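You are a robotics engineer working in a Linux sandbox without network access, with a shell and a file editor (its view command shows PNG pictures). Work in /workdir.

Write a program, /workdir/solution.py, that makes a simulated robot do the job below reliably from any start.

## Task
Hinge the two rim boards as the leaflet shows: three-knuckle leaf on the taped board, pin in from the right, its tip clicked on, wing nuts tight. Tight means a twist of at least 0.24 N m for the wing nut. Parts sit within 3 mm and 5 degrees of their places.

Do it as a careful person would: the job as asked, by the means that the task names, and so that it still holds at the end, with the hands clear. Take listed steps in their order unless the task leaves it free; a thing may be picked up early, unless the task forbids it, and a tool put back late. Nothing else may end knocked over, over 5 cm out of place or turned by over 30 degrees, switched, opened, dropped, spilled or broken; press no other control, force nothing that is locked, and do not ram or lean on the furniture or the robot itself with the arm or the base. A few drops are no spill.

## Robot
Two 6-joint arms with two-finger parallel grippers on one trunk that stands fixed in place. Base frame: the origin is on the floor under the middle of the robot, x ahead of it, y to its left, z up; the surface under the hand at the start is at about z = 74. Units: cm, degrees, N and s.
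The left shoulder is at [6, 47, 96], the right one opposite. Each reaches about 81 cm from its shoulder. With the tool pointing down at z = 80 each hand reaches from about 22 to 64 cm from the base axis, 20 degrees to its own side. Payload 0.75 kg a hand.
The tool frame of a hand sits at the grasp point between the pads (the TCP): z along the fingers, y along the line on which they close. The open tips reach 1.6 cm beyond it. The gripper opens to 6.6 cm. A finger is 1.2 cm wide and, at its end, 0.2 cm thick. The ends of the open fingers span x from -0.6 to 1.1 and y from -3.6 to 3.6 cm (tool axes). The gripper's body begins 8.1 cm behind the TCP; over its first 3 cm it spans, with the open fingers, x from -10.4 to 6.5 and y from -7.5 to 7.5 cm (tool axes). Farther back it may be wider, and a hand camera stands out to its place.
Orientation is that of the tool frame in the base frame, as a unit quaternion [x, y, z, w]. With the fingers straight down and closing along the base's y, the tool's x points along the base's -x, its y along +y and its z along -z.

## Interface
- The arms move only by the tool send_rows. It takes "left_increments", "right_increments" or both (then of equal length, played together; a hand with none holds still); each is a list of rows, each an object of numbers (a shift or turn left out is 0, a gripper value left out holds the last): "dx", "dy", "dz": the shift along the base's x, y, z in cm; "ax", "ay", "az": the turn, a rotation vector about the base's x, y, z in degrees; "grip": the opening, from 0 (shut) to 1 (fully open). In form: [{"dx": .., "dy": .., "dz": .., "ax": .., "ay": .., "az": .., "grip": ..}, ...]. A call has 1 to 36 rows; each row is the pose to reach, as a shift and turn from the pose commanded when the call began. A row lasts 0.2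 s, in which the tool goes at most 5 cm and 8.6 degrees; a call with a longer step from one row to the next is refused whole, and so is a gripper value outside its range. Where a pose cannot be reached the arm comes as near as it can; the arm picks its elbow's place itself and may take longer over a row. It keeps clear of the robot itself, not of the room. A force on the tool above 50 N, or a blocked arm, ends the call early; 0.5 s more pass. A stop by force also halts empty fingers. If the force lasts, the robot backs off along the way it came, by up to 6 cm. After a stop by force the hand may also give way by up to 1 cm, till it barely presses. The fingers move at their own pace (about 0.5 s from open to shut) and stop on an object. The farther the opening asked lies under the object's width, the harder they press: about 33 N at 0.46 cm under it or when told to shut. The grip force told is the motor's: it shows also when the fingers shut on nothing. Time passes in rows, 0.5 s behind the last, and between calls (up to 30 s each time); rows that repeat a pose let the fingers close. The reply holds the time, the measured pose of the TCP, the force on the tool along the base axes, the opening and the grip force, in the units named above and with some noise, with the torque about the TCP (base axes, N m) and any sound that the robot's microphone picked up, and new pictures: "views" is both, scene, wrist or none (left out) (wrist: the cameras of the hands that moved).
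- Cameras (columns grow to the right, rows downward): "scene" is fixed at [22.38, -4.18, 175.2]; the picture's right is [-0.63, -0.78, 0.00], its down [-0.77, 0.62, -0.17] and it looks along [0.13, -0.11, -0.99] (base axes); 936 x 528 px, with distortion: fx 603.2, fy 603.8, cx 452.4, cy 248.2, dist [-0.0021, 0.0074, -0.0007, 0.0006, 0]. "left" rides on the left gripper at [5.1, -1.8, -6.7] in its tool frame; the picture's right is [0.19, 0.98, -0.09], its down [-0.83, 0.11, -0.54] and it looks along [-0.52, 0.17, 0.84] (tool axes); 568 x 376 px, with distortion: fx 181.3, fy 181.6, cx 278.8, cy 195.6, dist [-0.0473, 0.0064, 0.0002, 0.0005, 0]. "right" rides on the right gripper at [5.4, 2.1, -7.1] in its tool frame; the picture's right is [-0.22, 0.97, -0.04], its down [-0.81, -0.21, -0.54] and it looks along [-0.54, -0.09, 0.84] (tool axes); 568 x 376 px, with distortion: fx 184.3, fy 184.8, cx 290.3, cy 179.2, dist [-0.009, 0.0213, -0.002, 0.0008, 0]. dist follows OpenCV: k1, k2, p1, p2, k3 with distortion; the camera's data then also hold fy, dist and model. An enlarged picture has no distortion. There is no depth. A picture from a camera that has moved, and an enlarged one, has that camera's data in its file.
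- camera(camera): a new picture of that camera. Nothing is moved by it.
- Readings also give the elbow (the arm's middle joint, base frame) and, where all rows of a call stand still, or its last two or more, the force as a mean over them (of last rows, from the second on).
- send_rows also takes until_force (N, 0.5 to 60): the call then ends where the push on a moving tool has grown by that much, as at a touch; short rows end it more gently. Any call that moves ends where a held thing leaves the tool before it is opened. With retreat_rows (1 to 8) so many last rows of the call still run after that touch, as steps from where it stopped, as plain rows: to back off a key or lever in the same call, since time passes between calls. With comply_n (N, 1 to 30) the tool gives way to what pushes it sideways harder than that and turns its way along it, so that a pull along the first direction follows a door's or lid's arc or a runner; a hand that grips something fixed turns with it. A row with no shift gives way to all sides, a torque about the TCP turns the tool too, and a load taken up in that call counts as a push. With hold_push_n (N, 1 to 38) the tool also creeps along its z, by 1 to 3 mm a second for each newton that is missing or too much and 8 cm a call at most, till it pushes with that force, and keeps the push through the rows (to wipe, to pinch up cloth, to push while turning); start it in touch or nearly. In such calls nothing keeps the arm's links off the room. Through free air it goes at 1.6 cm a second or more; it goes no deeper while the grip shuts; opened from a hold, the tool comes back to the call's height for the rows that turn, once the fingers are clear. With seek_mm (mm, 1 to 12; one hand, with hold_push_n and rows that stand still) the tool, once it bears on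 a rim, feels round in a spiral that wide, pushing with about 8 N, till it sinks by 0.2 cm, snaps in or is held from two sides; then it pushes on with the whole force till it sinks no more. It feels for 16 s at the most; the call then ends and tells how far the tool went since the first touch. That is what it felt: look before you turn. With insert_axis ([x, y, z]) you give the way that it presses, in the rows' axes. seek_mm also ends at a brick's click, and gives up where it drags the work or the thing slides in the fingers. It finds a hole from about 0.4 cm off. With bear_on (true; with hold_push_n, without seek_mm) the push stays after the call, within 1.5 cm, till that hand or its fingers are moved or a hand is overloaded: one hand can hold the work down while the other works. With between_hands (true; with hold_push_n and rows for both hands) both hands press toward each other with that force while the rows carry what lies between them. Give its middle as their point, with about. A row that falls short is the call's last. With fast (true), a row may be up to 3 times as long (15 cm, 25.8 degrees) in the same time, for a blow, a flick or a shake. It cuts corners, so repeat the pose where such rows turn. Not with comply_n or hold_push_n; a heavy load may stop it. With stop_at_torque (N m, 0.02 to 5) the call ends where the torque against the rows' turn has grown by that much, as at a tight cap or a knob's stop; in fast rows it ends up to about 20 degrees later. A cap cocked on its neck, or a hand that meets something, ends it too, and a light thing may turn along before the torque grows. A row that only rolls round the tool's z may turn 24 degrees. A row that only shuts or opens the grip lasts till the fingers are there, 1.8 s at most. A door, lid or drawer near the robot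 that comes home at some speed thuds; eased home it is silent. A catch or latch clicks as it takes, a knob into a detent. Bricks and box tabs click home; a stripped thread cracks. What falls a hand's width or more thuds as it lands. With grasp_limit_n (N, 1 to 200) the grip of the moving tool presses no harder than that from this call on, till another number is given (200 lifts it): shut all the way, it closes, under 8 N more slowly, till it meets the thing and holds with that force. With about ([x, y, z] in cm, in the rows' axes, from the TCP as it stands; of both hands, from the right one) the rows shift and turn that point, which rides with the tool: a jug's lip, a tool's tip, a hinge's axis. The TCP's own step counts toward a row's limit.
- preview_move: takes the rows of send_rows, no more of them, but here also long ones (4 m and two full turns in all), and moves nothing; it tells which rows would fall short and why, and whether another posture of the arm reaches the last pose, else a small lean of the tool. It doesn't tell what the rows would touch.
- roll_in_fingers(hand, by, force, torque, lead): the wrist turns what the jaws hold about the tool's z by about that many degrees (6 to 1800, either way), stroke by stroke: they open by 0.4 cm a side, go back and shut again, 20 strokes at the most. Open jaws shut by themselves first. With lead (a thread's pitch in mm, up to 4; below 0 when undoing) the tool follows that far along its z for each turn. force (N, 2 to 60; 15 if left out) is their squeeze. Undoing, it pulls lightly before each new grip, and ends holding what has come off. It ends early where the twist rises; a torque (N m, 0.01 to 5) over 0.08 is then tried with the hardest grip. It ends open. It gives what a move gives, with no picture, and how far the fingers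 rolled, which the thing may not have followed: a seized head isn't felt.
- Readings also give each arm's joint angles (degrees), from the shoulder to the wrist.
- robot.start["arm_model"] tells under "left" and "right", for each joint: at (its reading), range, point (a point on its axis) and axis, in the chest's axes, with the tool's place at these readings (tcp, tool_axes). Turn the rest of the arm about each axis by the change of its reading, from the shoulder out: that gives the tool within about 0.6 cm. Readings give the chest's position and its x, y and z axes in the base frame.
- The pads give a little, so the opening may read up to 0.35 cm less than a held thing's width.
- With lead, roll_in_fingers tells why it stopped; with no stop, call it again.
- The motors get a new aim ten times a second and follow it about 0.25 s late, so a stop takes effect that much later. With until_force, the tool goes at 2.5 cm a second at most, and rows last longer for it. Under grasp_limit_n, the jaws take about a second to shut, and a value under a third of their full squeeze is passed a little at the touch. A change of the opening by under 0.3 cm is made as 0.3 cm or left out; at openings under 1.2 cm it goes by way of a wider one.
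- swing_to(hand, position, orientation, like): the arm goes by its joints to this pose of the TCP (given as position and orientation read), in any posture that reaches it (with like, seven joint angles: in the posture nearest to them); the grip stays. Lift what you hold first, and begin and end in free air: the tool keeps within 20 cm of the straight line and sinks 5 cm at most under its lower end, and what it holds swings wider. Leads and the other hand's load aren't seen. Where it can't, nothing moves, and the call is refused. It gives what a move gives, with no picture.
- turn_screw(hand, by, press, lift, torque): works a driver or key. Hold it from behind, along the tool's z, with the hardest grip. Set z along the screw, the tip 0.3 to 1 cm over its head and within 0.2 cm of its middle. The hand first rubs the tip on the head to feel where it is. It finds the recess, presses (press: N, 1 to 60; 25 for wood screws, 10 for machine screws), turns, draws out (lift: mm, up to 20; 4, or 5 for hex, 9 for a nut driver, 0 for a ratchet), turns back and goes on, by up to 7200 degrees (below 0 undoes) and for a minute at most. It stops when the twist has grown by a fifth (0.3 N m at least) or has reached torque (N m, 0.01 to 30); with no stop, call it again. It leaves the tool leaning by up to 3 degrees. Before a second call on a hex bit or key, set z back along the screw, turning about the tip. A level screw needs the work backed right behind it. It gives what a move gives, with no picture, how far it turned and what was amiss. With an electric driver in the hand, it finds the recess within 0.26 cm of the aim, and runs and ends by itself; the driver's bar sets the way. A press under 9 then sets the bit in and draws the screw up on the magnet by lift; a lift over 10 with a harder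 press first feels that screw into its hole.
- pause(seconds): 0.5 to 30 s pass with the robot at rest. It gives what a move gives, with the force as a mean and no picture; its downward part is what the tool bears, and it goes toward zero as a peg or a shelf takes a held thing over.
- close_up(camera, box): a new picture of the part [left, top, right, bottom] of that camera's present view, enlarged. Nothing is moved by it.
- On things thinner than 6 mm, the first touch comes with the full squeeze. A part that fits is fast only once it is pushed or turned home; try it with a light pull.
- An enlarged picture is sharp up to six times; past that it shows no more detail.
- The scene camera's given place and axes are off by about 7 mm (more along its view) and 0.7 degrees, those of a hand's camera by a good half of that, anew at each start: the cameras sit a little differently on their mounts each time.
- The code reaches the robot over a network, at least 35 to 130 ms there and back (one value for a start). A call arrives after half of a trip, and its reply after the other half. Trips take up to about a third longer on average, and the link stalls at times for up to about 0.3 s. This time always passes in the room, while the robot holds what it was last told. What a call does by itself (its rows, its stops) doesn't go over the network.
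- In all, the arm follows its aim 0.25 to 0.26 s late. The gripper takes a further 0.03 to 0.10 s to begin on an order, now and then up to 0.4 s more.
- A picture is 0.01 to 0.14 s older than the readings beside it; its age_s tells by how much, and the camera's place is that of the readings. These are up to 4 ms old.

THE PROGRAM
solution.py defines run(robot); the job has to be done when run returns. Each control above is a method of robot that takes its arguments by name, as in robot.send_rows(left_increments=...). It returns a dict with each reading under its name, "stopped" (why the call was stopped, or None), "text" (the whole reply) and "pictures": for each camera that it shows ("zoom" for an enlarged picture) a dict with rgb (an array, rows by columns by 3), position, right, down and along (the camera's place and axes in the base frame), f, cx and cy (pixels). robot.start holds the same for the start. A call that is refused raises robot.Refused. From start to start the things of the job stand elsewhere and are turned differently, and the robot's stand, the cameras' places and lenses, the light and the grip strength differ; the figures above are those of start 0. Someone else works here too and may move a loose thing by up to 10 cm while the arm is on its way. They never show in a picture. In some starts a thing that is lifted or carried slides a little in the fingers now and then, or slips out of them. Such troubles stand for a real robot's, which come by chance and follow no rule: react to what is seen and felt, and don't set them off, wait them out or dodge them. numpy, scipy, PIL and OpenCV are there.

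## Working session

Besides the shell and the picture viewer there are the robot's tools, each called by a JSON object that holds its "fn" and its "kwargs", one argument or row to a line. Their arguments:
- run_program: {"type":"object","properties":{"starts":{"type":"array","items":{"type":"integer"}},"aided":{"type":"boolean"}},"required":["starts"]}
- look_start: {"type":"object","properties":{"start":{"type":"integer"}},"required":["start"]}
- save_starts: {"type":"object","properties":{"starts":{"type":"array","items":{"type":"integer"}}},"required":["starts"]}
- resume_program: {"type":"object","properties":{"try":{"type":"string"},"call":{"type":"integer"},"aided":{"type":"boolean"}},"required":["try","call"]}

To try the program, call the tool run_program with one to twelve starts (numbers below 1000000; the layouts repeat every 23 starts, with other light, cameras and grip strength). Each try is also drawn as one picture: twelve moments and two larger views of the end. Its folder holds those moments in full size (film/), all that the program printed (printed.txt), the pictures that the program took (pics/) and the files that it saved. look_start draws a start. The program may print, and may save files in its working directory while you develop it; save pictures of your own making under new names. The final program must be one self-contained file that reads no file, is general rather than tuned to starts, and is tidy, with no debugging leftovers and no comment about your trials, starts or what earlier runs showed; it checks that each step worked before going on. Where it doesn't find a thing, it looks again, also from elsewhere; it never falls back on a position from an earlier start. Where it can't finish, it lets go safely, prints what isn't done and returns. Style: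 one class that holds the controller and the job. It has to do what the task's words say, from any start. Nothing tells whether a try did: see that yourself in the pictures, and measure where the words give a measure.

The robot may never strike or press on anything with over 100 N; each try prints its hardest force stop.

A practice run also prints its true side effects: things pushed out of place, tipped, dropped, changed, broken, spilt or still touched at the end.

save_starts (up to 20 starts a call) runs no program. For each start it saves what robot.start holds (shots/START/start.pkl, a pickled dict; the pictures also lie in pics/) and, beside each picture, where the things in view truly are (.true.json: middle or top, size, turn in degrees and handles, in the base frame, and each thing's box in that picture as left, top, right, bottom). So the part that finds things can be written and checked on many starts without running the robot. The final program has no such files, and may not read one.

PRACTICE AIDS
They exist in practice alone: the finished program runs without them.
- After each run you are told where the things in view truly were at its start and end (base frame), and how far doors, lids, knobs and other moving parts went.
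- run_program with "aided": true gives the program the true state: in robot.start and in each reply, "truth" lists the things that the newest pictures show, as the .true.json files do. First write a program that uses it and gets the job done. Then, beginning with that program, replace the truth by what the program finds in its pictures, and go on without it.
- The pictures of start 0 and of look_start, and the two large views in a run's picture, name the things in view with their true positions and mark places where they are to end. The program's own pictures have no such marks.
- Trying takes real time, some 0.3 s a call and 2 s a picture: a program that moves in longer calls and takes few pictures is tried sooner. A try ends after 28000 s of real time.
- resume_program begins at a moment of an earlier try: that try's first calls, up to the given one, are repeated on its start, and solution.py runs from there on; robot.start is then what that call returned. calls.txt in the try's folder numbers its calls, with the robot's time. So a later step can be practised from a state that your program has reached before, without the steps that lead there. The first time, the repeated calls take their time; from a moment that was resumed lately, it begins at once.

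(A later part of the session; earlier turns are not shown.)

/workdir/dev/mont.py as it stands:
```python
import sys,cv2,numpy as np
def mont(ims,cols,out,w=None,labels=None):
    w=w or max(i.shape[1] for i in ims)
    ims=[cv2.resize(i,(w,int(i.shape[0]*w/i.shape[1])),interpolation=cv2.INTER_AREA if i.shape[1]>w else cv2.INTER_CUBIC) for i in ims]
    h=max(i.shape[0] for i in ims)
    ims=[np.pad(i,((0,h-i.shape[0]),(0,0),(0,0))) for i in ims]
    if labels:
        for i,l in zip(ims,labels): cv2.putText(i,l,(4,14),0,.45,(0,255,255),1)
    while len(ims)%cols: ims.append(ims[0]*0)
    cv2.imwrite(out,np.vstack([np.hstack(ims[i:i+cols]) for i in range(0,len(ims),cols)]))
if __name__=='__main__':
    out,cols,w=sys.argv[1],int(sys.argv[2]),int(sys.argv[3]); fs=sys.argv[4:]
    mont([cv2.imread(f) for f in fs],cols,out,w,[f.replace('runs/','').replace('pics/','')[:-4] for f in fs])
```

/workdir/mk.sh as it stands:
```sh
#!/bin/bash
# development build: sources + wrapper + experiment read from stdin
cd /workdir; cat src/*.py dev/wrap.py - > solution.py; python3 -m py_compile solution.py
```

```bash
cd /workdir && ls runs/066_start269 && wc -l src/* && head -c 600 runs/066_start269/calls.txt && ls runs/066_start269/pics | wc -l && cat src/90_job.py
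```

```text
calls.txt
film
film.png
pics
printed.txt
solution.py
    66 src/10_geom.py
    62 src/15_kin.py
   232 src/20_shapes.py
   244 src/30_vision.py
   437 src/40_base.py
   260 src/50_find.py
   114 src/55_locate.py
   105 src/60_plan.py
   228 src/70_handle.py
   369 src/80_fit.py
    42 src/90_job.py
  2159 total
1 0.8 s swing_to
2 5.3 s send_rows
3 6.1 s swing_to
4 8.9 s send_rows
5 9.0 s close_up
6 9.2 s close_up
7 15.9 s send_rows
8 16.0 s close_up
9 19.0 s send_rows
10 19.1 s close_up
11 22.7 s send_rows
12 22.8 s close_up
13 28.6 s send_rows
14 28.7 s close_up
15 33.9 s send_rows
16 34.0 s close_up
17 37.4 s send_rows
18 37.5 s close_up
19 44.5 s send_rows
20 44.6 s close_up
21 50.1 s send_rows
22 50.1 s close_up
23 54.9 s send_rows
24 55.0 s close_up
25 61.4 s send_rows
26 61.5 s close_up
27 67.3 s send_rows
28 67.4 s close_up
29 71.9 s send_rows
30 71.9 s close_up
31 75.8 s send_rows
32 75.9 s c322

    # ------------------------------------------------------------ the whole job

    def agenda(self):
        """The steps in the leaflet's order; each gives True once it is seen to be done."""
        steps = [("three-knuckle leaf on the taped board", lambda: self.fit_leaf("leaf3")),
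                 ("two-knuckle leaf on the other board", lambda: self.fit_leaf("leaf2")),
                 ("pin in from the right", self.fit_pin), ("tip clicked on", self.fit_tip)]
        for (row, x), (hand, y) in product((("far", STUD_X), ("near", -STUD_X)),
                                           (("left", STUD_Y), ("right", -STUD_Y))):
            steps.append((f"{row} {hand} wing nut tight", lambda x=x, y=y: self.fit_nut(x, y)))
        return steps + [("pin's head home", self.settle_pin)]

    def prepare(self):
        if self.table is not None: return  # DEV
        self.find_board()
        self.calibrate()
        self.align_scene()
        self.survey()
        checkpoint('s0')  # DEV

    def assemble(self):
        for name, step in self.agenda()[self.done:]:
            if not any(step() for _ in range(4)):
                raise RuntimeError(f"four attempts failed at: {name}")
            self.done += 1
            checkpoint(f's{self.done}')  # DEV

    def run(self):
        try:
            self.prepare()
            self.assemble()
        except (RuntimeError, ValueError, self.robot.Refused) as error:
            traceback.print_exc(file=sys.stdout)  # DEV
            print(f"Stopped: {error}.")
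            print("Not done:", "; ".join(name for name, _ in self.agenda()[self.done:]))
        for arm in self.arms:
            try:
                self.unload(arm)
                self.park(arm)
            except (RuntimeError, ValueError, self.robot.Refused) as error:
                print(f"The {arm.name} hand could not be taken clear: {error}.")
```

```bash
cd /workdir && cat src/80_fit.py
```

```text
    # ------------------------------------------------------------ the leaves

    def offer_leaf(self, arm, place, rest):
        """Lower the held leaf over its two studs; True if both have entered their holes."""
        top = STUD_HEIGHT * self.size
        holes = self.size * box([STUD_X], (-STUD_Y, STUD_Y), [0])
        board = self.locate_board(arm)
        goal = board @ place @ inv(arm.load.hold)
        point = apply(arm.load.hold, holes.mean(axis=0))
        for _ in range(3):
            self.lower(arm, shift(z=top) @ goal, point, 0.055, 0.3)
            if norm(apply(self.tool(arm) - goal, point)[:2]) < 0.22:
                break
        self.creep(arm, apply(goal, point) + rest * UP, point, -UP, top)
        if self.check_load(arm):
            if apply(inv(board) @ self.load_pose(arm), holes)[:, 2].max() < top - 0.2:
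                return True
        self.rise(arm, 2)
        return False

    def fit_leaf(self, kind):
        """The two-knuckle leaf is let go above its seat, where the fingers meet the other one."""
        place, rest = (turn(), 0.1) if kind == "leaf3" else (turn(z=180), 0.5 * self.size)
        seat = self.board @ place
        arm = self.deliver(kind, [shift(z=rest + 0.1) @ seat], (3.1 - rest) * UP,
                           lambda arm: self.offer_leaf(arm, place, rest),
                           lambda arm, grip: 1.5 * (grip[0, 0] > 0.5))
        leaf = self.let_go(arm, 0.6)
        self.rise(arm)
        self.grip(arm, OPEN)
        leaf.pose, support = self.locate(arm, leaf, [(self.middle(kind, seat), 6)],
                                         (0.15, 0.15, 0.15, 3, 3, 2), [seat, leaf.pose])
        if support > 0.45 and norm(gap(seat, leaf.pose) / [0.5, 0.5, 0.35, 4, 4, 4]) < 1:
            self.fitted.append(leaf)
            return True
        self.loose.insert(0, leaf)
        return False

    # ------------------------------------------------------------ the pin and its tip

    def offer_pin(self, arm):
        """Feed the held pin into the knuckles; it is drawn back if it does not get half way."""
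        length = PIN_LENGTH * self.size
        end = self.sight_hinge(arm, -1)
        mouth, way = end[:3, 3], end[:3, 2]
        correction, views = self.watch_pin(arm, end), []
        for leads in ((2.4, 1.2), (0.9,)):
            if correction is not None:
                self.check_pin(arm, correction, views)
            goal, point = self.aligned(arm, end), apply(arm.load.hold, (0, 0, length))
            for lead in leads:
                self.glide(arm, shift(*-(length + lead) * way) @ goal, 0.1)
        self.park(self.other(arm))
        self.creep(arm, mouth + way, point, way, give=0.8, free=0.65)
        if norm(apply(self.tool(arm), point) - mouth - way) < 0.4:
            for aside in ((0, 0), (0, 0.1), (0, -0.1), (0.12, 0), (-0.12, 0)):
                short = self.creep(arm, apply(end, (*aside, length - 0.55)), point, way, 3.6, 0.35, 1.3)
                if short < 0.1:
                    self.creep(arm, mouth + (length - 0.15) * way, point, way, 1, 0.25, 0.5)
                log('pin short', short)  # DEV
                if short < 4.6 or not self.holding(arm):
                    return True
                self.creep(arm, mouth + (length - short - 1) * way, point, -way, 1, 0.3, 2)
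            if self.creep(arm, mouth, point, -way, 1, 0.4, 2.5) > 1.5:
                return True
        self.glide(arm, shift(*-(length + 2.4) * way) @ goal, 0.1)
        return False

    def fit_pin(self):
        """Put the pin in from the right, and push its head home with the fingers if need be."""
        seat = self.axis_end(self.board, -1)
        away = UP - (PIN_LENGTH * self.size + 2.4) * seat[:3, 2]
        arm = self.deliver(
            "pin", [shift(z=-0.3) @ seat], away, self.offer_pin,
            lambda arm, grip: 40 * (arm is self.left) + 2 * (grip[2, 0] > 0) + 2 * abs(grip[2, 2] - 0.4))
        pin = self.let_go(arm, 0.6)
        self.rise(arm)
        self.grip(arm, OPEN)
        for _ in range(4):
            if not self.locate_cap(arm, pin):
                break
            log('standoff', self.standoff(pin))  # DEV
            if self.standoff(pin) < 0.55:
                self.fitted.append(pin)
                return True
            arm = self.right
            self.park(self.left)
            self.bear_on(arm, pin, 1.3)
            self.withdraw(arm)
        self.loose.insert(0, pin)
        return False

    def offer_tip(self, arm):
        """Slip the held tip over the pin's point, and press it on if the right hand is free."""
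        if arm is self.left and self.right.bearing is None:
            self.bear_on(self.right, self.fitted[2])
        end = self.sight_hinge(arm, 1)
        mouth, way = end[:3, 3], end[:3, 2]
        goal, point = self.aligned(arm, end), arm.load.hold[:3, 3]
        for lead, lift in ((3.2, 0.5), (2.45, 0.35), (2.15, 0.05)):  # over the board's edge
            self.glide(arm, shift(*lift * UP - lead * way) @ goal, 0.1)
        short = self.creep(arm, mouth - 0.1 * way, point, way, give=1.1, free=0.55)
        log('tip short', short)  # DEV
        if arm is self.left and short < 1.1 * self.size:
            arm.bearing = point
            self.squeeze(18)
            arm.bearing = None
        standoff = (mouth - apply(self.tool(arm), point)) @ way
        if self.snapped() or standoff < 0.9 * self.size and self.width(arm) > 0.12:
            return True
        self.glide(arm, shift(*-3.2 * way) @ goal, 0.1)
        return False

    def bear_on(self, arm, part, give=0.55):
        """Bring the shut fingers up against the outer end of the pin's head or of its tip."""
        poses, costs = push_poses()
        end = self.cap_seat(part) @ shift(z=-CAP_LENGTH * self.size)
        ready = end @ shift(z=-0.8) @ poses
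        own_side = arm.side * apply(inv(self.board) @ ready, hand_points(0)[1])[..., 1]
        self.chart(without=part)
        costs = costs + self.pose_costs(arm, shift(z=-0.2) @ end @ poses, 0, 3 * UP - 0.8 * end[:3, 2], 1.5)
        costs[own_side.min(axis=1) < 2] = np.inf
        if np.isinf(costs.min()):
            raise RuntimeError(f"the {arm.name} hand does not reach the end of the pin")
        push = poses[costs.argmin()]
        log('bear', arm.name, costs.min(), inv(push)[:3, 3], inv(push)[:3, 2])  # DEV
        self.chart()
        self.travel(arm, shift(z=3) @ ready[costs.argmin()], grip=OPEN)
        lead = 0.7 if self.locate_cap(arm, part) else 2.2
        x, y, out = apply(inv(end) @ part.pose, (0, 0, -CAP_LENGTH * self.size))
        arm.bearing = inv(push)[:3, 3]
        self.grip(arm, 0)
        self.lower(arm, end @ shift(x, y, out - lead) @ push, arm.bearing, 0.1)
        short = self.creep(arm, apply(end, (x, y, 0.15)), arm.bearing, end[:3, 2], give=give, free=0.4)
        part.pose = self.cap_seat(part) @ shift(z=min(0, 0.15 - short))

    def withdraw(self, arm):
        """Take a hand that bears on an end of the pin away from it."""
        if arm.bearing is not None:
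            arm.bearing = None
            self.glide(arm, shift(*0.6 * arm.side * self.board[:3, 1]) @ self.tool(arm), 0.1)
            self.rise(arm)
            self.grip(arm, OPEN)

    def leave_pin(self):
        """Take the hands off the pin; the right one first takes up the pin's play."""
        arm, way = self.right, self.board[:3, 1]
        self.withdraw(self.left)
        if arm.bearing is not None:
            self.creep(arm, apply(self.tool(arm), arm.bearing) + 0.6 * way, arm.bearing, way, give=0.29)
        self.withdraw(arm)

    def snapped(self):
        """Whether the tip has been heard to snap on, and not to pop off since."""
        return self.heard.rfind("snap") > self.heard.rfind("pop")

    def squeeze(self, most):
        """Press head and tip together between the hands until they snap, adding up to most newtons.

        Friction in shoulder and elbow reads as a large force, so these are eased while the wrists
        go on pressing. The left hand also rocks the tip, to free it where it sits askew.
        """
        across = self.board[:3, 1]
        ways = np.array([-arm.side * across for arm in self.arms])
        for arm in self.arms:
            self.take_aim(arm)
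        slopes = [jacobian(arm.shoulder, self.joints(arm) + arm.errors[:6], arm.bearing)[:3]
                  for arm in self.arms]
        gains = np.degrees(slopes) / 100 / STIFFNESS

        def places():
            return np.array([apply(self.tool(arm), arm.bearing) for arm in self.arms])

        def command(aims, rows):
            return self.play([(arm, np.linspace(arm.aim, aim, rows + 1)[1:])
                              for arm, aim in zip(self.arms, aims)])

        start, slack, pushes = places(), [arm.aim for arm in self.arms], np.zeros(2)
        for step in range(32):
            drift = places() - start
            log('squeeze', pushes.round(), *drift @ self.board[:3, :3], *[(np.array(self.state[h + '_force']) @ self.board[:3, :3]).round() for h in HANDS])  # DEV
            drift -= np.outer(drift @ across, across)
            if self.snapped() or norm(drift, axis=1).max() > 0.6:
                break
            lags = np.array([np.abs(arm.aim - self.joints(arm)).max() for arm in self.arms])
            more = np.min([3 * (MOST_LAG - lags), most - pushes, pushes[::-1] + 10 - pushes], axis=0)
            pushes += more.clip(-2, 2)
            forces = more.clip(-2, 2)[:, None] * ways - 8 * drift
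            forces[0] += 4 * (step > 10) * (self.board @ turn(y=60 * step))[:3, 2]
            aims = []
            for arm, force, gain in zip(self.arms, forces, gains):
                read = np.array(self.state[arm.name + "_force"])
                relief = read * max(0, 1 - 37 / norm(read))
                aims.append(arm.aim + force @ gain + relief @ gain * [0, 1, 1, 0, 0, 0])
            if not command(aims, 2):
                return
        command(slack, 10)

    def fit_tip(self):
        seat, pin = self.axis_end(self.board, 1), self.fitted[2]
        arm = self.deliver("tip", [shift(z=-0.25) @ seat], UP - 3.2 * seat[:3, 2], self.offer_tip,
                           lambda arm, grip: 6 if arm is self.right else 30 * max(0, 0.45 - grip[2, 2]))
        tip = self.let_go(arm, 0.6)
        self.rise(arm)
        self.grip(arm, OPEN)
        self.leave_pin()
        self.fitted.append(tip)
        home = self.snapped()
        for attempt in range(10):
            if home or not self.locate_cap(arm, tip):
                break
            arm = self.left
            self.park(self.right)
            self.bear_on(self.left, tip)
            self.bear_on(self.right, pin)
            self.squeeze(min(20 + 3 * attempt, 32))
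            self.leave_pin()
            home = self.snapped()
            if not home and self.locate_cap(self.left, tip) and self.locate_cap(self.right, pin):
                log('ends', self.standoff(tip) + self.standoff(pin))  # DEV
                home = self.standoff(tip) + self.standoff(pin) < 0.15
        if not home:
            self.loose.insert(0, self.fitted.pop())
        return home

    def settle_pin(self):
        """True if the pin's head is seen to lie against the knuckles; if not, push it there."""
        arm, pin = self.right, self.fitted[2]
        if self.look_at(arm, pin.pose[:3, 3], 5):
            end = self.sight_hinge(arm, -1)
            self.locate_cap(arm, pin); log('SETTLE', (inv(end) @ pin.pose)[2, 3])  # DEV
            if self.locate_cap(arm, pin) and (inv(end) @ pin.pose)[2, 3] > -0.17:
                return True
        self.bear_on(arm, pin)
        self.withdraw(arm)
        return False

    # ------------------------------------------------------------ the wing nuts

    def offer_nut(self, arm, stud):
        """Set the held nut on a stud and start its thread; True if it then bears a pull.

        The hand turns about the line from its wrist to the nut, so the arm's big joints rest.
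        """
        top = self.locate_board(arm, (apply(self.board, stud), 2.5)) @ shift(*stud)
        point, goal = arm.load.hold[:3, 3], self.aligned(arm, top)
        line = (point + HAND * UP) / norm(point + HAND * UP)
        sweep = min(400 / np.clip(angle(goal[:3, 2], -UP), 10, 25),
                    2 * (175 - abs(self.solve(arm, goal)[5])))

        def swivel(degrees):
            return shift(*point) @ turn(*degrees * line) @ shift(*-point)

        self.lower(arm, goal @ swivel(-sweep / 2), point, 0.055, 0.4)
        log('nut on', (self.load_pose(arm) - top)[:3, 3], self.state[arm.name + '_force'])  # DEV
        self.take_aim(arm)
        start = forward(arm.shoulder, arm.aim)
        self.play([(arm, [inverse(arm.shoulder, start @ swivel(by)) for by in np.linspace(0, sweep, 12)])])
        rest = apply(self.tool(arm), point)
        self.follow(arm, [self.joints(arm) - 0.7 * SHOULDER], 0.1)
        log('nut pull', sweep, rest - top[:3, 3], apply(self.tool(arm), point)[2] - rest[2], self.state[arm.name + '_force'])  # DEV
        if not self.holding(arm) or apply(self.tool(arm), point)[2] < rest[2] + 0.17:
            self.follow(arm, [self.joints(arm)])
            return True
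        self.rise(arm, 1.5)
        return False

    def fork_for(self, nut):
        """The arm that comes most upright over a nut, and its tool's pose about the nut's seat."""
        for tilt, arm in product(range(0, 37, 2), sorted(self.arms, key=lambda arm: arm.parked)):
            height = 1.05 * self.size + 0.009 * tilt
            pose = pointing(height * UP, heading(nut.pose[:3, 3] - arm.shoulder), tilt) @ shift(z=-1.07)
            poses = np.array([shift(*nut.pose[:3, 3] + lift * UP) @ pose for lift in (-1, 2)])
            if joint_room(inverse(arm.shoulder, poses) - arm.errors[:6]).min() > 4 + 4 * arm.parked:
                log('fork', arm.name, tilt)  # DEV
                return arm, pose
        raise RuntimeError("a wing nut is out of reach for turning")

    def roll(self, arm, to, rate=22, **options):
        """Turn the wrist alone, by at most rate degrees a row; False if it meets resistance."""
        for _ in range(4):
            self.take_aim(arm)
            by = to - arm.aim[5]
            path = list(np.linspace(arm.aim, arm.aim + by * ROLL, int(abs(by) / rate) + 2)[1:])
            if self.play([(arm, path + path[-1:])], **options):
                return True
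            if "left the tool" not in self.state["text"]:
                break
        return False

    def twist(self, arm):
        """Pinch the nut's hub and turn the wrist on in small steps; gives the twist that it withstood."""
        self.grip(arm, 0)
        torques, most = [0.0], 0.0
        for _ in range(24):
            if most > TIGHT or arm.aim is None or arm.aim[5] > JOINT_HIGH[5]:
                break
            self.roll(arm, arm.aim[5] + 1.6 * (torques[-1] < TIGHT))
            torques.append(-self.tool(arm)[:3, 2] @ self.state[arm.name + "_torque"])
            log('  twist', self.joints(arm)[5], self.width(arm), torques[-1])  # DEV
            most = max(most, np.mean(torques[-2:]))
        self.grip(arm, FORK_WIDE * self.size)
        return most

    def drive_nut(self, nut):
        """Run a started nut down by half turns, with the fingers astride it; True when tight."""
        arm, pose = self.fork_for(nut)
        seated, bias = self.board[2, 3] + PLATE * self.size, np.zeros(3)
        wide, snug = FORK_WIDE * self.size, FORK_SNUG * self.size

        def move(*lifts):
            spots = [nut.pose[:3, 3] + lift * UP for lift in lifts]
            route = np.array([self.solve(arm, shift(*spot + bias) @ pose) for spot in spots])
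            route[:, 5] = self.joints(arm)[5]
            self.follow(arm, route, 0.15, grip=wide)
            return spots[-1] + (pose - self.tool(arm))[:3, 3]

        self.park(self.other(arm))
        self.travel(arm, shift(*nut.pose[:3, 3] + 2.4 * UP) @ pose, grip=OPEN)
        smooth, firm = False, 0
        for stroke in range(40):
            if (not smooth or stroke % 4 == 1) and self.locate_nut(arm, nut) is None:
                self.grip(arm, OPEN)
                if self.locate_nut(arm, nut) is None:
                    return False
            wings = self.joints(arm)[5] + heading(nut.pose[:3, 1] @ self.tool(arm)[:3, :3])
            start = wrapped(wings + 75, 180) - 75
            free = (nut.pose[2, 3] - seated - 0.17) / PITCH * 360 > 158 - start - FORK_PLAY
            self.roll(arm, start, grip=wide)
            miss = move(1.4, 1, 0.6, 0.3, 0 if free else -0.25)
            smooth, torque = miss[2] > -0.45, 0
            if smooth:
                bias = (bias + 0.6 * miss).clip(-0.3, 0.3)
                smooth = self.roll(arm, 158, 15 if free else 3, stop_at_torque=0.25, grip=snug)
                torque, smooth = 0 if smooth else self.twist(arm), smooth and free
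                turned = max(0, self.joints(arm)[5] - start - FORK_PLAY)
                log('stroke', stroke, smooth, round(start), round(turned), miss, nut.pose[2, 3] - seated, torque)  # DEV
                nut.pose = nut.pose @ turn(z=-turned)
                nut.pose[2, 3] = max(seated, nut.pose[2, 3] - PITCH * turned / 360)
                self.roll(arm, start + turned, grip=wide)
            move(0.7, 1.4, 2)
            firm += torque > FIRM
            if torque > TIGHT or torque > FIRM and firm > 2:
                height = self.locate_nut(arm, nut)
                log('tight at', height, torque)  # DEV
                if height is not None and height < PLATE * self.size + 0.3:
                    return True
        raise RuntimeError("a wing nut does not run down its stud")

    def fit_nut(self, x, y):
        stud = self.size * np.array([x, y, STUD_HEIGHT])
        seats = [self.board @ shift(*stud) @ turn(z=yaw) for yaw in range(0, 360, 15)]
        arm = self.deliver(
            "nut", seats, 2 * UP, lambda arm: self.offer_nut(arm, stud),
            lambda arm, grip: np.interp(angle(grip[:3, 2], -UP), (20, 41), (0, 4), right=np.inf))
        nut = self.let_go(arm)
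        nut.pose = shift(*apply(self.board, stud)) @ turn(z=heading(nut.pose[:, 0]))
        self.rise(arm)
        self.fitted.append(nut)
        self.chart()
        for _ in range(3):
            if self.drive_nut(nut):
                return True
            if not self.look_at(arm, nut.pose[:3, 3], 7) or self.locate_nut(arm, nut) is None:
                break
        self.fitted.pop()
        self.survey()
        return False
```

```bash
cd /workdir && awk '$2>560 && $2<1100' runs/066_start269/calls.txt | awk '{printf "%s:%s%s ", $1,int($2),substr($4,1,1)}' | fold -w 4000; echo; ls runs/066_start269/pics | grep png | tr '\n' ' ' | head -c 1500; ls runs/066_start269/film
```

```text
268:560s 269:560s 270:562s 271:564s 272:570s 273:572s 274:580s 275:582s 276:582c 277:593s 278:596s 279:596c 280:607s 281:612s 282:612c 283:619s 284:624s 285:625c 286:630s 287:630c 288:641s 289:644s 290:644c 291:655s 292:660s 293:660c 294:667s 295:672s 296:672c 297:676s 298:678s 299:679s 300:680s 301:680s 302:681s 303:682s 304:683s 305:684s 306:684s 307:685s 308:686s 309:687s 310:689s 311:690s 312:692s 313:699s 314:699c 315:709s 316:709c 317:713s 318:715s 319:716s 320:717s 321:718s 322:718s 323:719s 324:720s 325:721s 326:722s 327:723s 328:725s 329:725c 330:727s 331:727c 332:727c 333:729s 334:730s 335:731s 336:731s 337:732s 338:733s 339:734s 340:735s 341:735s 342:736s 343:737s 344:738s 345:739s 346:739s 347:740s 348:741s 349:742s 350:742c 351:744s 352:745s 353:747s 354:749s 355:749c 356:757s 357:757c 358:765s 359:765c 360:768s 361:770s 362:770s 363:771s 364:772s 365:773s 366:774s 367:774s 368:775s 369:777s 370:779s 371:779c 372:782s 373:782c 374:783c 375:783c 376:790s 377:791c 378:791c 379:791c 380:791c 381:791c 382:799s 383:801s 384:801c 385:801c 386:801c 387:807s 388:814s 389:815s 390:816s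 391:817s 392:818s 393:819s 394:819s 395:820s 396:821s 397:822s 398:822s 399:823s 400:824s 401:825s 402:826s 403:826s 404:827s 405:828s 406:829s 407:830s 408:830s 409:831s 410:832s 411:833s 412:834s 413:834s 414:835s 415:836s 416:837s 417:838s 418:838s 419:839s 420:840s 421:841s 422:842s 423:842s 424:843s 425:844s 426:845s 427:846s 428:846s 429:847s 430:848s 431:849s 432:850s 433:850s 434:851s 435:852s 436:853s 437:854s 438:854s 439:855s 440:856s 441:857s 442:858s 443:858s 444:859s 445:860s 446:861s 447:862s 448:863s 449:863s 450:864s 451:865s 452:866s 453:867s 454:867s 455:868s 456:869s 457:871s 458:872s 459:874s 460:875s 461:875c 462:881s 463:881c 464:895s 465:901s 466:901c 467:903s 468:906s 469:906s 470:907s 471:908s 472:909s 473:910s 474:912s 475:912c 476:919s 477:919c 478:924s 479:924c 480:926s 481:928s 482:929s 483:929s 484:930s 485:931s 486:932s 487:933s 488:933s 489:934s 490:935s 491:936s 492:937s 493:937s 494:938s 495:939s 496:940s 497:941s 498:941s 499:942s 500:943s 501:944s 502:945s 503:945s 504:946s 505:947s 506:948s 507:949s 508:949s 509:950s 510:951s 511:952s 512:952c 513:952c 514:953s 515:955s 516:956s 517:957s 518:958s 519:959s 520:959s 521:960s 522:961s 523:962s 524:963s 525:963s 526:964s 527:965s 528:966s 529:967s 530:967s 531:968s 532:969s 533:970s 534:971s 535:972s 536:973s 537:973s 538:974s 539:975s 540:976s 541:977s 542:977s 543:978s 544:979s 545:980s 546:981s 547:981s 548:982s 549:983s 550:984s 551:985s 552:985s 553:986s 554:987s 555:989s 556:990s 557:991s 558:992s 559:993s 560:994s 561:995s 562:996s 563:997s 564:998s 565:999s 566:1000s 567:1002s 568:1004s 569:1006s 570:1007s 571:1009s 572:1010s 573:1011s 574:1012s 575:1014s 576:1016s 577:1016c 578:1021s 579:1026s 580:1026c 581:1028s 582:1030s 583:1031s 584:1032s 585:1033s 586:1033s 587:1034s 588:1035s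 589:1036s 590:1037s 591:1037s 592:1038s 593:1039s 594:1040s 595:1041s 596:1041s 597:1046s 598:1047c 599:1048s 600:1051s 601:1051s 602:1052s 603:1053s 604:1054s 605:1055s 606:1055s 607:1056s 608:1057s 609:1058s 610:1059s 611:1059s 612:1060s 613:1061s 614:1062s 615:1063s 616:1063s 617:1064s 618:1065s 619:1066s 620:1067s 621:1067s 622:1068s 623:1069s 624:1070s 625:1071s 626:1071s 627:1072s 628:1073s 629:1074s 630:1075s 631:1075s 632:1076s 633:1077s 634:1078s 635:1079s 636:1079s 637:1080s 638:1081s 639:1082s 640:1083s 641:1084s 642:1085s 643:1086s 644:1087s 645:1088s 646:1089s 647:1090s 648:1091s 649:1092s 650:1093s 651:1094s 652:1097s 653:1099s 
000_left.png 000_right.png 000_scene.png 006_zoom.png 007_zoom.png 010_zoom.png 012_zoom.png 015_zoom.png 018_zoom.png 021_zoom.png 023_zoom.png 026_zoom.png 029_zoom.png 031_zoom.png 034_zoom.png 037_zoom.png 039_zoom.png 042_zoom.png 044_zoom.png 046_zoom.png 050_zoom.png 053_zoom.png 056_zoom.png 059_zoom.png 062_zoom.png 064_zoom.png 067_zoom.png 070_zoom.png 072_zoom.png 075_zoom.png 077_zoom.png 080_zoom.png 082_zoom.png 084_zoom.png 087_zoom.png 091_zoom.png 092_zoom.png 093_zoom.png 094_zoom.png 095_zoom.png 096_zoom.png 097_zoom.png 098_zoom.png 099_zoom.png 1006_zoom.png 1007_zoom.png 1011_zoom.png 1013_zoom.png 1015_zoom.png 1018_zoom.png 101_zoom.png 1029_zoom.png 1031_zoom.png 1032_zoom.png 1033_zoom.png 105_zoom.png 1060_zoom.png 1063_zoom.png 107_zoom.png 1094_zoom.png 110_zoom.png 113_zoom.png 1150_zoom.png 1151_zoom.png 116_zoom.png 118_zoom.png 120_zoom.png 124_zoom.png 127_zoom.png 139_zoom.png 155_zoom.png 158_zoom.png 172_zoom.png 174_zoom.png 175_zoom.png 193_zoom.png 198_zoom.png 202_zoom.png 204_zoom.png 216_zoom.png 228_zoom.png 232_zoom.png 235_zoom.png 238_zoom.png 240_zoom.png 243_zoom.png 254_zoom.png 256_zoom.png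 257_zoom.png 271_zoom.png 276_zoom.png 280_zoom.png 283_zoom.png 314_zoom.png 317_zoom.png 320_zoom.png 324_zoom.png 326_zoom.png 329_zoom.png 333_zoom.png 336_zoom.png 355_zoom.png 357_zoom.png 370_zoom.png 373_zoom.png 374_zoom.png 392_zoom.png 397_zoom.png 399_zoom.png 401_zoom.png 414_zoom.png 416_zoom.png 417_zoom.png 418_zoom.png 400_0s.png
01_44s.png
02_99s.png
03_157s.png
04_243s.png
05_377s.png
06_583s.png
07_815s.png
08_1056s.png
09_1249s.png
10_1459s.png
11_1701s.png
```

```bash
cd /workdir && cat src/70_handle.py src/55_locate.py; cat go.sh
```

```text
    # ------------------------------------------------------------ taking and putting down

    def load_pose(self, arm):
        return self.tool(arm) @ arm.load.hold

    def holding(self, arm):
        return abs(self.width(arm) - arm.load.width) < 0.35

    def rise(self, arm, height=3.0, **options):
        self.glide(arm, shift(z=height) @ self.tool(arm), 0.25, **options)

    def hover(self, goal):
        """The pose over a goal at which the wide open fingers are clear of what stands round it."""
        fingers = apply(goal, hand_points(OPEN)[0])
        deepest = (lookup(grown(self.heights, 1), fingers) - fingers[:, 2]).max()
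        return shift(z=np.clip(deepest + 1, 3, 6)) @ goal

    def lower(self, arm, goal, point=FINGER_END, within=0.08, depth=0.0):
        """Come straight down to a pose, slowly at the last; gives how far above it the tool is."""
        if not self.glide(arm, shift(z=0.8) @ goal, 0.15):
            return np.inf
        return self.sink(arm, apply(goal, point), point, within, depth)

    def check_load(self, arm):
        """Measure how the load sits in the fingers; False if it is not there.

        A wide swing must fit clearly better, the more so if the pin's head would hide its shaft.
        """
        load = arm.load
        shape = self.shapes[load.kind]
        if not self.holding(arm):
            return False
        extent = norm(np.ptp(corners_of(shape), axis=0)) / 2
        pose = self.load_pose(arm)
        view = self.photo(arm, self.middle(load.kind, pose), extent + 0.3)
        pivot = self.tool(arm) @ shift(*FINGER_END - (0.1 if load.kind.startswith("leaf") else 0.3) * UP)
        rolls = (0, 18, -18) if load.kind == "nut" else (0,)
        fits, slips = [], list(product((0, 0.25, -0.25), (0, 7, -7, 15, -15), rolls))
        if load.kind not in ("nut", "tip"):
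            slips += [(0, sign * swung, 0) for swung in range(22, 180, 7) for sign in (1, -1)]
        for slid, turned, roll in slips:
            guess = pivot @ shift(z=slid) @ turn(y=turned) @ inv(pivot) @ pose @ turn(z=roll)
            seen, _, support = self.refit([view], shape, guess, [0.1] * 3 + [3] * 3, (24, 16, 10, 6, 4, 4, 4))
            end_on = angle(seen[:3, 2], (seen - view.pose)[:3, 3]) < 12
            fits.append((support - (abs(turned) > 15) * (0.15 + 0.25 * end_on), support, seen))
            if fits[-1][0] > 0.78:
                break
        _, support, seen = max(fits, key=lambda fit: fit[0])
        log('load', load.kind, self.width(arm), support, gap(load.hold, inv(self.tool(arm)) @ seen)); show(view, [(shape, seen)], 'load')  # DEV
        if support > 0.5:
            load.hold = inv(self.tool(arm)) @ seen
        return support > 0.5

    def pick(self, move, part):
        """Take a part and lift it; False if it has moved, or is not held as planned."""
        arm, before = move.arm, part.pose
        self.park(self.other(arm))
        if not self.travel(arm, self.hover(part.pose @ move.grip), grip=OPEN):
            return False
        if not self.sight(arm, part, 0.8):
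            part.unseen += 1
            if part.unseen != 2:
                return False
        if norm(gap(before, part.pose) / ([1] * 3 + [15] * 3)) > 1:
            return False
        goal = part.pose @ move.grip
        self.grip(arm, min(move.width + 1.0, OPEN))
        if self.lower(arm, goal, depth=0.6 * (part.kind == "nut" and part.rolled)) > 0.35:
            log('NOTE pick blocked')  # DEV
            self.rise(arm)
            return False
        log('at grip', gap(goal @ shift(*FINGER_END), self.tool(arm) @ shift(*FINGER_END)))  # DEV
        self.grip(arm, 0)
        hold = inv(self.tool(arm)) @ part.pose
        hold[1, 3] -= apply(hold @ move.grip, FINGER_END)[1]
        arm.load = SimpleNamespace(kind=part.kind, hold=hold, width=move.width - 0.1)
        if self.holding(arm):
            self.rise(arm)
            if self.check_load(arm):
                self.forget(part)
                self.note_rest(part)
                return True
            if self.width(arm) > 0.12:
                self.glide(arm, shift(z=0.3) @ goal, 0.1)
        log('LOST AT PICK', self.width(arm), move.width)  # DEV
        self.let_go(arm, min(move.width + 1.0, OPEN) - self.width(arm))
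        self.rise(arm)
        return False

    def let_go(self, arm, margin=1.0):
        """Open the fingers gently; the part as it was held last."""
        part = make_part(arm.load.kind, self.load_pose(arm))
        width, arm.load = self.width(arm), None
        self.grip(arm, width + 0.1)
        self.grip(arm, width + margin)
        return part

    def put_down(self, arm, stop, goal):
        """Set the load on a stop with the tool at a goal; failing that, on whatever is under it."""
        if stop is not None and self.travel(arm, self.hover(goal)):
            corners = corners_of(self.shapes[arm.load.kind])
            low, level = (apply(pose, corners)[:, 2].min() for pose in (goal @ arm.load.hold, stop))
            self.lower(arm, shift(z=max(level - low, 0)) @ goal, within=0.4, depth=0.1)
            log('at drop', gap(stop, self.load_pose(arm)))  # DEV
        elif self.width(arm) > 0.12:
            self.creep(arm, self.tool(arm)[:3, 3] - 15 * UP, np.zeros(3), -UP, 15, 0.25, 0.8)
        self.loose.insert(0, self.let_go(arm, 1.3))
        self.rise(arm)
        self.chart()

    def rake(self, part):
        """Catch a small part that no proper grip reaches, and drag it to a nearer or freer place."""
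        corners = apply(part.pose, corners_of(self.shapes[part.kind]))
        middle = self.middle(part.kind, part.pose)
        spot = np.r_[middle[:2], corners[:, 2].min()]
        width = 2 * norm(corners - middle, axis=1).max() + 0.5
        poses = np.array([pointing(spot, bearing, tilt) @ shift(-0.013 * tilt, 0, 0.004 * tilt - 0.2)
                          @ turn(z=roll) @ shift(*-FINGER_END) for bearing, tilt, roll
                          in product(range(0, 360, 10), range(0, 66, 5), (0, 180))])
        costs = np.array([self.pose_costs(arm, poses, width, 3 * UP)
                          + self.pose_costs(arm, poses, width + 1.5, 3 * UP).clip(0, 4)
                          + self.random.uniform(0, 0.5, len(poses)) for arm in self.arms])
        hand, best = np.unravel_index(costs.argmin(), costs.shape)
        arm, goal, ends = self.arms[hand], poses[best], spot + ring(6, 0)
        log('RAKE', costs.min(), arm.name, goal[:3, 2], spot)  # DEV
        if np.isinf(costs.min()):
            return False
        lanes = lookup(grown(self.heights, 2.4), np.linspace(spot, ends, 8)) > spot[2] + 0.4
        beyond_front = np.maximum(0, -16 - apply(inv(self.board), ends)[:, 0])
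        off_mid_reach = np.abs(norm((ends - arm.shoulder)[:, :2], axis=1) - 42)
        along_pads = np.abs((ends - spot) @ np.cross(goal[:3, 1], UP))
        along_pads *= self.random.uniform(0, 2) * (norm((spot - arm.shoulder)[:2]) < 56)
        pull = ends[(3 * lanes.sum(axis=0) + 4 * beyond_front + off_mid_reach + along_pads).argmin()] - spot
        self.park(self.other(arm))
        if self.travel(arm, self.hover(goal), grip=width) and self.lower(arm, goal, within=0.2) < 0.5:
            self.grip(arm, (1.5 if part.kind == "nut" else 1.2) * self.size)
            self.glide(arm, shift(*pull + 0.15 * UP) @ goal, 0.1)
            part.pose = shift(*pull) @ part.pose
            self.grip(arm, self.width(arm) + 0.1)
            self.grip(arm, width)
        self.rise(arm)
        return True

    def fetch(self, kind, seats, away, penalty):
        """Get a part into a hand, held so that it can go to one of the seats; gives the arm."""
        setbacks = 0
        for _ in range(30):
            part = self.find(kind)
            middle = self.middle(kind, part.pose)
            if part.unseen > 2 or not self.confirm(part):
                log('GHOST', kind, middle)  # DEV
                self.ghosts.append((kind, middle))
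                self.forget(part)
                self.survey()
                continue
            for leeway in (0, 1, 2.5):
                move = self.plan(part, seats, away, penalty, min(setbacks ** 2, 25), leeway)
                if move.cost < 40:
                    break
            log('plan', kind, move.cost, move.arm.name, move.width, angle((part.pose @ move.grip)[:3, 2], -UP), None if move.stop is None else (move.stop[:3, 3], round(angle(move.stop[:3, 2], UP)), round(angle((move.stop @ move.grip)[:3, 2], -UP))))  # DEV
            if np.isinf(move.cost):
                if kind not in ("nut", "tip") or not self.rake(part):
                    self.forget(part)
                    self.loose.append(part)
                    self.survey()
            elif not self.pick(move, part):
                setbacks += 1
            elif move.stop is None:
                return move.arm
            else:
                self.put_down(move.arm, move.stop, move.stop @ move.grip)
                setbacks //= 2
        raise RuntimeError(f"the {NAMES[kind]} could not be picked up")

    def present(self, arm, seats, away):
        """Carry the load to the seat that suits the arm best, stopping short by away."""
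        self.chart()
        for slack in (0, 0.15, 0.4) if arm.load.kind == "tip" else (0.15, 0.4):
            poses = shift(z=slack) @ seats[:, None] @ spins(arm.load.kind) @ inv(arm.load.hold)
            costs = self.pose_costs(arm, poses, self.width(arm), away, 2.5)
            if np.isfinite(costs.min()):
                return self.travel(arm, shift(*away) @ poses.reshape(-1, 4, 4)[costs.argmin()])
        return False

    def aligned(self, arm, seat):
        """The tool pose that brings a round load to a seat with the least turn."""
        pose = self.load_pose(arm)
        pose = turn(*np.degrees(np.cross(pose[:3, 2], seat[:3, 2]))) @ pose
        pose[:3, 3] = seat[:3, 3]
        return pose @ inv(arm.load.hold)

    def unload(self, arm):
        """Put what the hand may still hold down on a free place, as level as can be."""
        if arm.load and self.width(arm) > 0.12:
            kind, rocks = arm.load.kind, np.arange(-60, 61, 15)
            self.chart()
            drops = self.rocked(kind, self.stops(make_part(kind, self.load_pose(arm))), rocks)
            drops = drops[:, :, None] @ spins(kind)
            goals = shift(z=0.2) @ drops @ inv(arm.load.hold)
            costs = (self.pose_costs(arm, goals, self.width(arm) + 1.3, 3 * UP)
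                     + (rocks[:, None, None] / 10) ** 2)
            if np.isfinite(costs).any():
                best = np.unravel_index(costs.argmin(), costs.shape)
                self.put_down(arm, drops[best], goals[best])
            else:
                self.put_down(arm, None, None)
        arm.load = None

    def deliver(self, kind, seats, away, offer, penalty):
        """Fetch a part and offer it to one of its seats until it goes on; gives the arm.

        penalty(arm, grip) is the added cost of offering it with that arm and grip.
        """
        seats = np.array(seats)
        for _ in range(6):
            arm = self.fetch(kind, seats, away, penalty)
            for _ in range(4):
                if not (self.present(arm, seats, away) and self.check_load(arm)):
                    break
                if offer(arm):
                    return arm
                log('OFFER FAILED', kind)  # DEV
            log('UNLOAD', kind, self.width(arm))  # DEV
            self.unload(arm)
            if self.width(arm) < 0.12:
                self.survey()
        raise RuntimeError(f"the {NAMES[kind]} does not go on")

    # ------------------------------------------------------------ looking at the hinge

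    def locate(self, arm, part, spots, spread, guesses=None):
        """Refit the boards or a part on them to pictures round (spot, radius) pairs."""
        shape = self.shapes[part.kind]
        others = [(other.kind, other.pose) for other in self.fitted if other.pose is not part.pose]
        others += [(hand.load.kind, self.load_pose(hand)) for hand in self.arms if hand.load]
        extent = norm(np.ptp(corners_of(shape), axis=0))
        shots = [(self.photo(arm, spot, radius), int(150 * max(extent / radius, 1.5)))
                 for spot, radius in spots]
        for view, _ in shots:
            view.blockers += [(self.shapes[kind], inv(view.pose) @ pose, 0.04) for kind, pose in others]
        fits = []
        for guess in guesses or [part.pose]:
            items = [(view, shape, lambda x, back=inv(view.pose): back @ nudged(guess, x), count)
                     for view, count in shots]
            change, _, support = fit_edges(items, spread, (16, 10, 6, 4, 4, 4))
            fits.append((nudged(guess, change), support.max()))
        pose, support = max(fits, key=lambda fit: fit[1]); log('locate', part.kind, gap(part.pose, pose), support); [show(i[0], [(shape, pose)], 'loc') for i in items]  # DEV
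        return max(fits, key=lambda fit: fit[1])

    def locate_board(self, arm, *spots, spread=(0.15, 0.15, 0.1, 0.3, 0.3, 0.5)):
        board = make_part("board", self.board)
        return self.locate(arm, board, [(self.board[:3, 3], 13), *spots], spread)[0]

    def axis_end(self, leaf, side):
        """The left (1) or right (-1) end of a leaf's hinge axis, z pointing into the knuckles."""
        return leaf @ shift(0, side * HINGE_END * self.size, AXIS_HEIGHT * self.size) @ turn(x=90 * side)

    def sight_hinge(self, arm, side):
        leaf = self.fitted[0]
        spots = [(self.middle("leaf3", leaf.pose), 6), (self.axis_end(leaf.pose, side)[:3, 3], 2.5)]
        end = self.axis_end(self.locate(arm, leaf, spots, (0.15, 0.15, 0.1, 0.3, 0.3, 1))[0], side)
        end[:3, :3] = self.axis_end(self.board, side)[:3, :3]
        return end

    def cap_seat(self, part):
        return self.axis_end(self.fitted[0].pose, 1 if part.kind == "tip" else -1)

    def standoff(self, part):
        """How far the pin's head or its tip stands out from the knuckles."""
        return -(inv(self.cap_seat(part)) @ part.pose)[2, 3]

    def locate_cap(self, arm, part):
        """Find the pin's head or its tip on the hinge's axis; False if it is not seen."""
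        end, last = self.cap_seat(part), self.standoff(part)
        guesses = [end @ shift(z=-out) for out in np.arange(max(0, last - 1.6), abs(last) + 2.1, 0.2)]
        pose, support = self.locate(
            arm, make_part("tip", part.pose), [(apply(end, (0, 0, -1.3 - last)), 3)],
            (0.15, 0.2, 0.08, 2, 2, 3), guesses)
        seen = support > 0.55 and norm((inv(end) @ pose)[:2, 3]) < 0.5
        if seen:
            part.pose = pose
        return seen

    def watch_pin(self, arm, end):
        """Bring the other hand's camera beside the held pin, whose own hand sees little of its point.

        Gives the correction that makes this camera agree about the end of the hinge, or None.
        """
        helper, spot = self.other(arm), apply(end, (0, 0, -3))
        poses, costs, rays = self.viewpoints(helper, spot + UP, (13, 18, 25))
        centres, radii = arm_balls(arm.shoulder, self.joints(arm))
        hand = apply(poses, np.vstack(hand_points(OPEN)))
        costs[(norm(hand[:, :, None] - centres, axis=3) - radii).min(axis=(1, 2)) < 5] = np.inf
        lengths = norm(rays, axis=1)
        own_ray = apply(self.tool(arm), arm.mount[:3, 3]) - spot
        parallax = heading((rays @ end[:3, :2]).T) - heading(own_ray @ end[:3, :2])
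        costs += 8 * np.cos(np.radians(parallax)) ** 2
        costs += (2 * rays[:, 2] + 3 * np.abs(rays @ end[:3, 2])) / lengths + lengths / 12
        costs += 2 * self.shaded(arm, self.joints(arm), spot + rays, spot)
        costs += self.random.uniform(0, 1, len(costs))
        if np.isinf(costs.min()) or not self.travel(helper, poses[costs.argmin()], grip=OPEN):
            return None
        board = self.locate_board(helper, (self.board[:3, 3], 6), spread=[0.3] * 3 + [1] * 3)
        return shift(*(end - self.axis_end(self.fitted[0].pose, -1))[:3, 3]) @ self.board @ inv(board)

    def check_pin(self, arm, correction, views):
        """Measure how the held pin points, from earlier views and new ones by both hands.

        The pin may dip between the pads, but hardly lies askew to them. The two cameras may
        disagree a little about how far out its point is.
        """
        hold, shape, pose = arm.load.hold, self.shapes["pin"], self.load_pose(arm)
        spot, back = apply(pose, (0, 0, PIN_LENGTH * self.size - 1)), inv(self.tool(arm))
        views += [moved(self.photo(arm, self.middle("pin", pose), 6.5), back),
                  moved(self.photo(arm, spot, 3.5), back),
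                  moved(self.photo(self.other(arm), spot, 3.5), back @ correction)]
        fits, spread = [], (0.05, 0.05, 0.05, 1, 2, 1)
        for slide, dip in product((0, -0.15, 0.15, -0.3, 0.3), range(-7, 8)):
            slid = list(views)
            slid[2::3] = [moved(view, shift(*slide * hold[:3, 2])) for view in views[2::3]]
            seen, _, support = self.refit(slid, shape, nudged(hold, np.r_[0, 0, 0, 0, dip, 0]), spread)
            merit = support - 0.005 * angle(seen[:3, 2], hold[:3, 2]) - 65 * seen[1, 2] ** 2
            fits.append((merit, seen, slid[-3:]))
        merit, seen, newest = max(fits, key=lambda fit: fit[0])
        if merit > 0.45:
            arm.load.hold = self.refit(newest, shape, seen, spread, (10, 6, 4, 3, 3))[0]
        log('pin check', merit, gap(self.board, correction @ self.board), gap(pose, self.load_pose(arm)), round(57.3 * arm.load.hold[1, 2], 1)); [show(v, [(shape, arm.load.hold)], 'pin') for v in newest]  # DEV

    def locate_nut(self, arm, nut):
        """Find how a nut on its stud is turned; gives its height over the boards, if it is there."""
        for offsets in ([0], (-0.22, 0, 0.22)):
            guesses = [shift(x, y) @ nut.pose @ turn(z=yaw)
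                       for x, y, yaw in product(offsets, offsets, range(0, 180, 15))]
            pose, support = self.locate(arm, nut, [(self.middle("nut", nut.pose), 2.6)],
                                        (0.15, 0.15, 0.2, 2, 2, 10), guesses)
            if support > 0.75:
                break
        if support < 0.5 or norm((pose - nut.pose)[:2, 3]) > 0.6 or angle(pose[:3, 2], UP) > 10:
            return None
        nut.pose = shift(*pose[:2, 3], nut.pose[2, 3]) @ turn(z=heading(pose[:, 0]))
        return pose[2, 3] - self.board[2, 3]
#!/bin/bash
cd /workdir; if [ -n "$1" ]; then grep "CHECKPOINT $2 " runs/$1/out.txt; echo "def run(robot): go(robot,'$1/ck_$2.pkl')" | ./mk.sh; else echo "def run(robot): go(robot)" | ./mk.sh; fi
```

```bash
cd /workdir && cat runs/066_start269/pics/314_zoom.json | head -c 600; echo; python3 - <<'E'
import glob,re,os
fs=sorted(glob.glob('runs/066_start269/pics/*_zoom.png'),key=lambda f:int(os.path.basename(f).split('_')[0]))
cs=[l.split() for l in open('runs/066_start269/calls.txt') if 'close_up' in l or 'camera' in l]
print(len(fs),len(cs))
print(' '.join(f"{os.path.basename(f).split('_')[0]}@{int(float(c[1]))}" for f,c in zip(fs,cs) if 380<float(c[1])<1300))
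E
```

```text
{"position": [48.71, -8.94, 95.07], "right": [0.9893, -0.1309, 0.0645], "down": [-0.1417, -0.9675, 0.2092], "along": [0.0349, -0.2161, -0.9758], "f": 356.6, "cx": 276.7, "cy": 291.3, "age_s": 0.128}
158 158
193@387 198@393 202@404 204@408 216@420 228@438 232@451 235@464 238@469 240@472 243@483 254@494 256@498 257@498 271@509 276@516 280@527 283@539 314@582 317@596 320@612 324@625 326@630 329@644 333@660 336@672 355@699 357@709 370@725 373@727 374@727 392@742 397@749 399@757 401@765 414@779 416@782 417@783 418@783 420@791 421@791 422@791 423@791 424@791 427@801 428@801 429@801 506@875 508@881 511@901 521@912 523@919 525@924 559@952 560@952 625@1016 628@1026 646@1047 714@1111 715@1112 719@1123 721@1138 723@1141 725@1158 727@1169 730@1186 741@1200 743@1203 744@1203 745@1203 777@1233 780@1247 805@1272
```

```bash
cd /workdir && P=runs/066_start269/pics && python3 dev/mont.py dev/a.jpg 4 380 $(for n in 416 420 423 427 429 506 508 511 521 523 525 559 560 625 628 646; do echo $P/${n}_zoom.png; done) && ls -la dev/a.jpg
```

```text
-rw-r--r-- 1 agent agent 408364 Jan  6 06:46 dev/a.jpg
```

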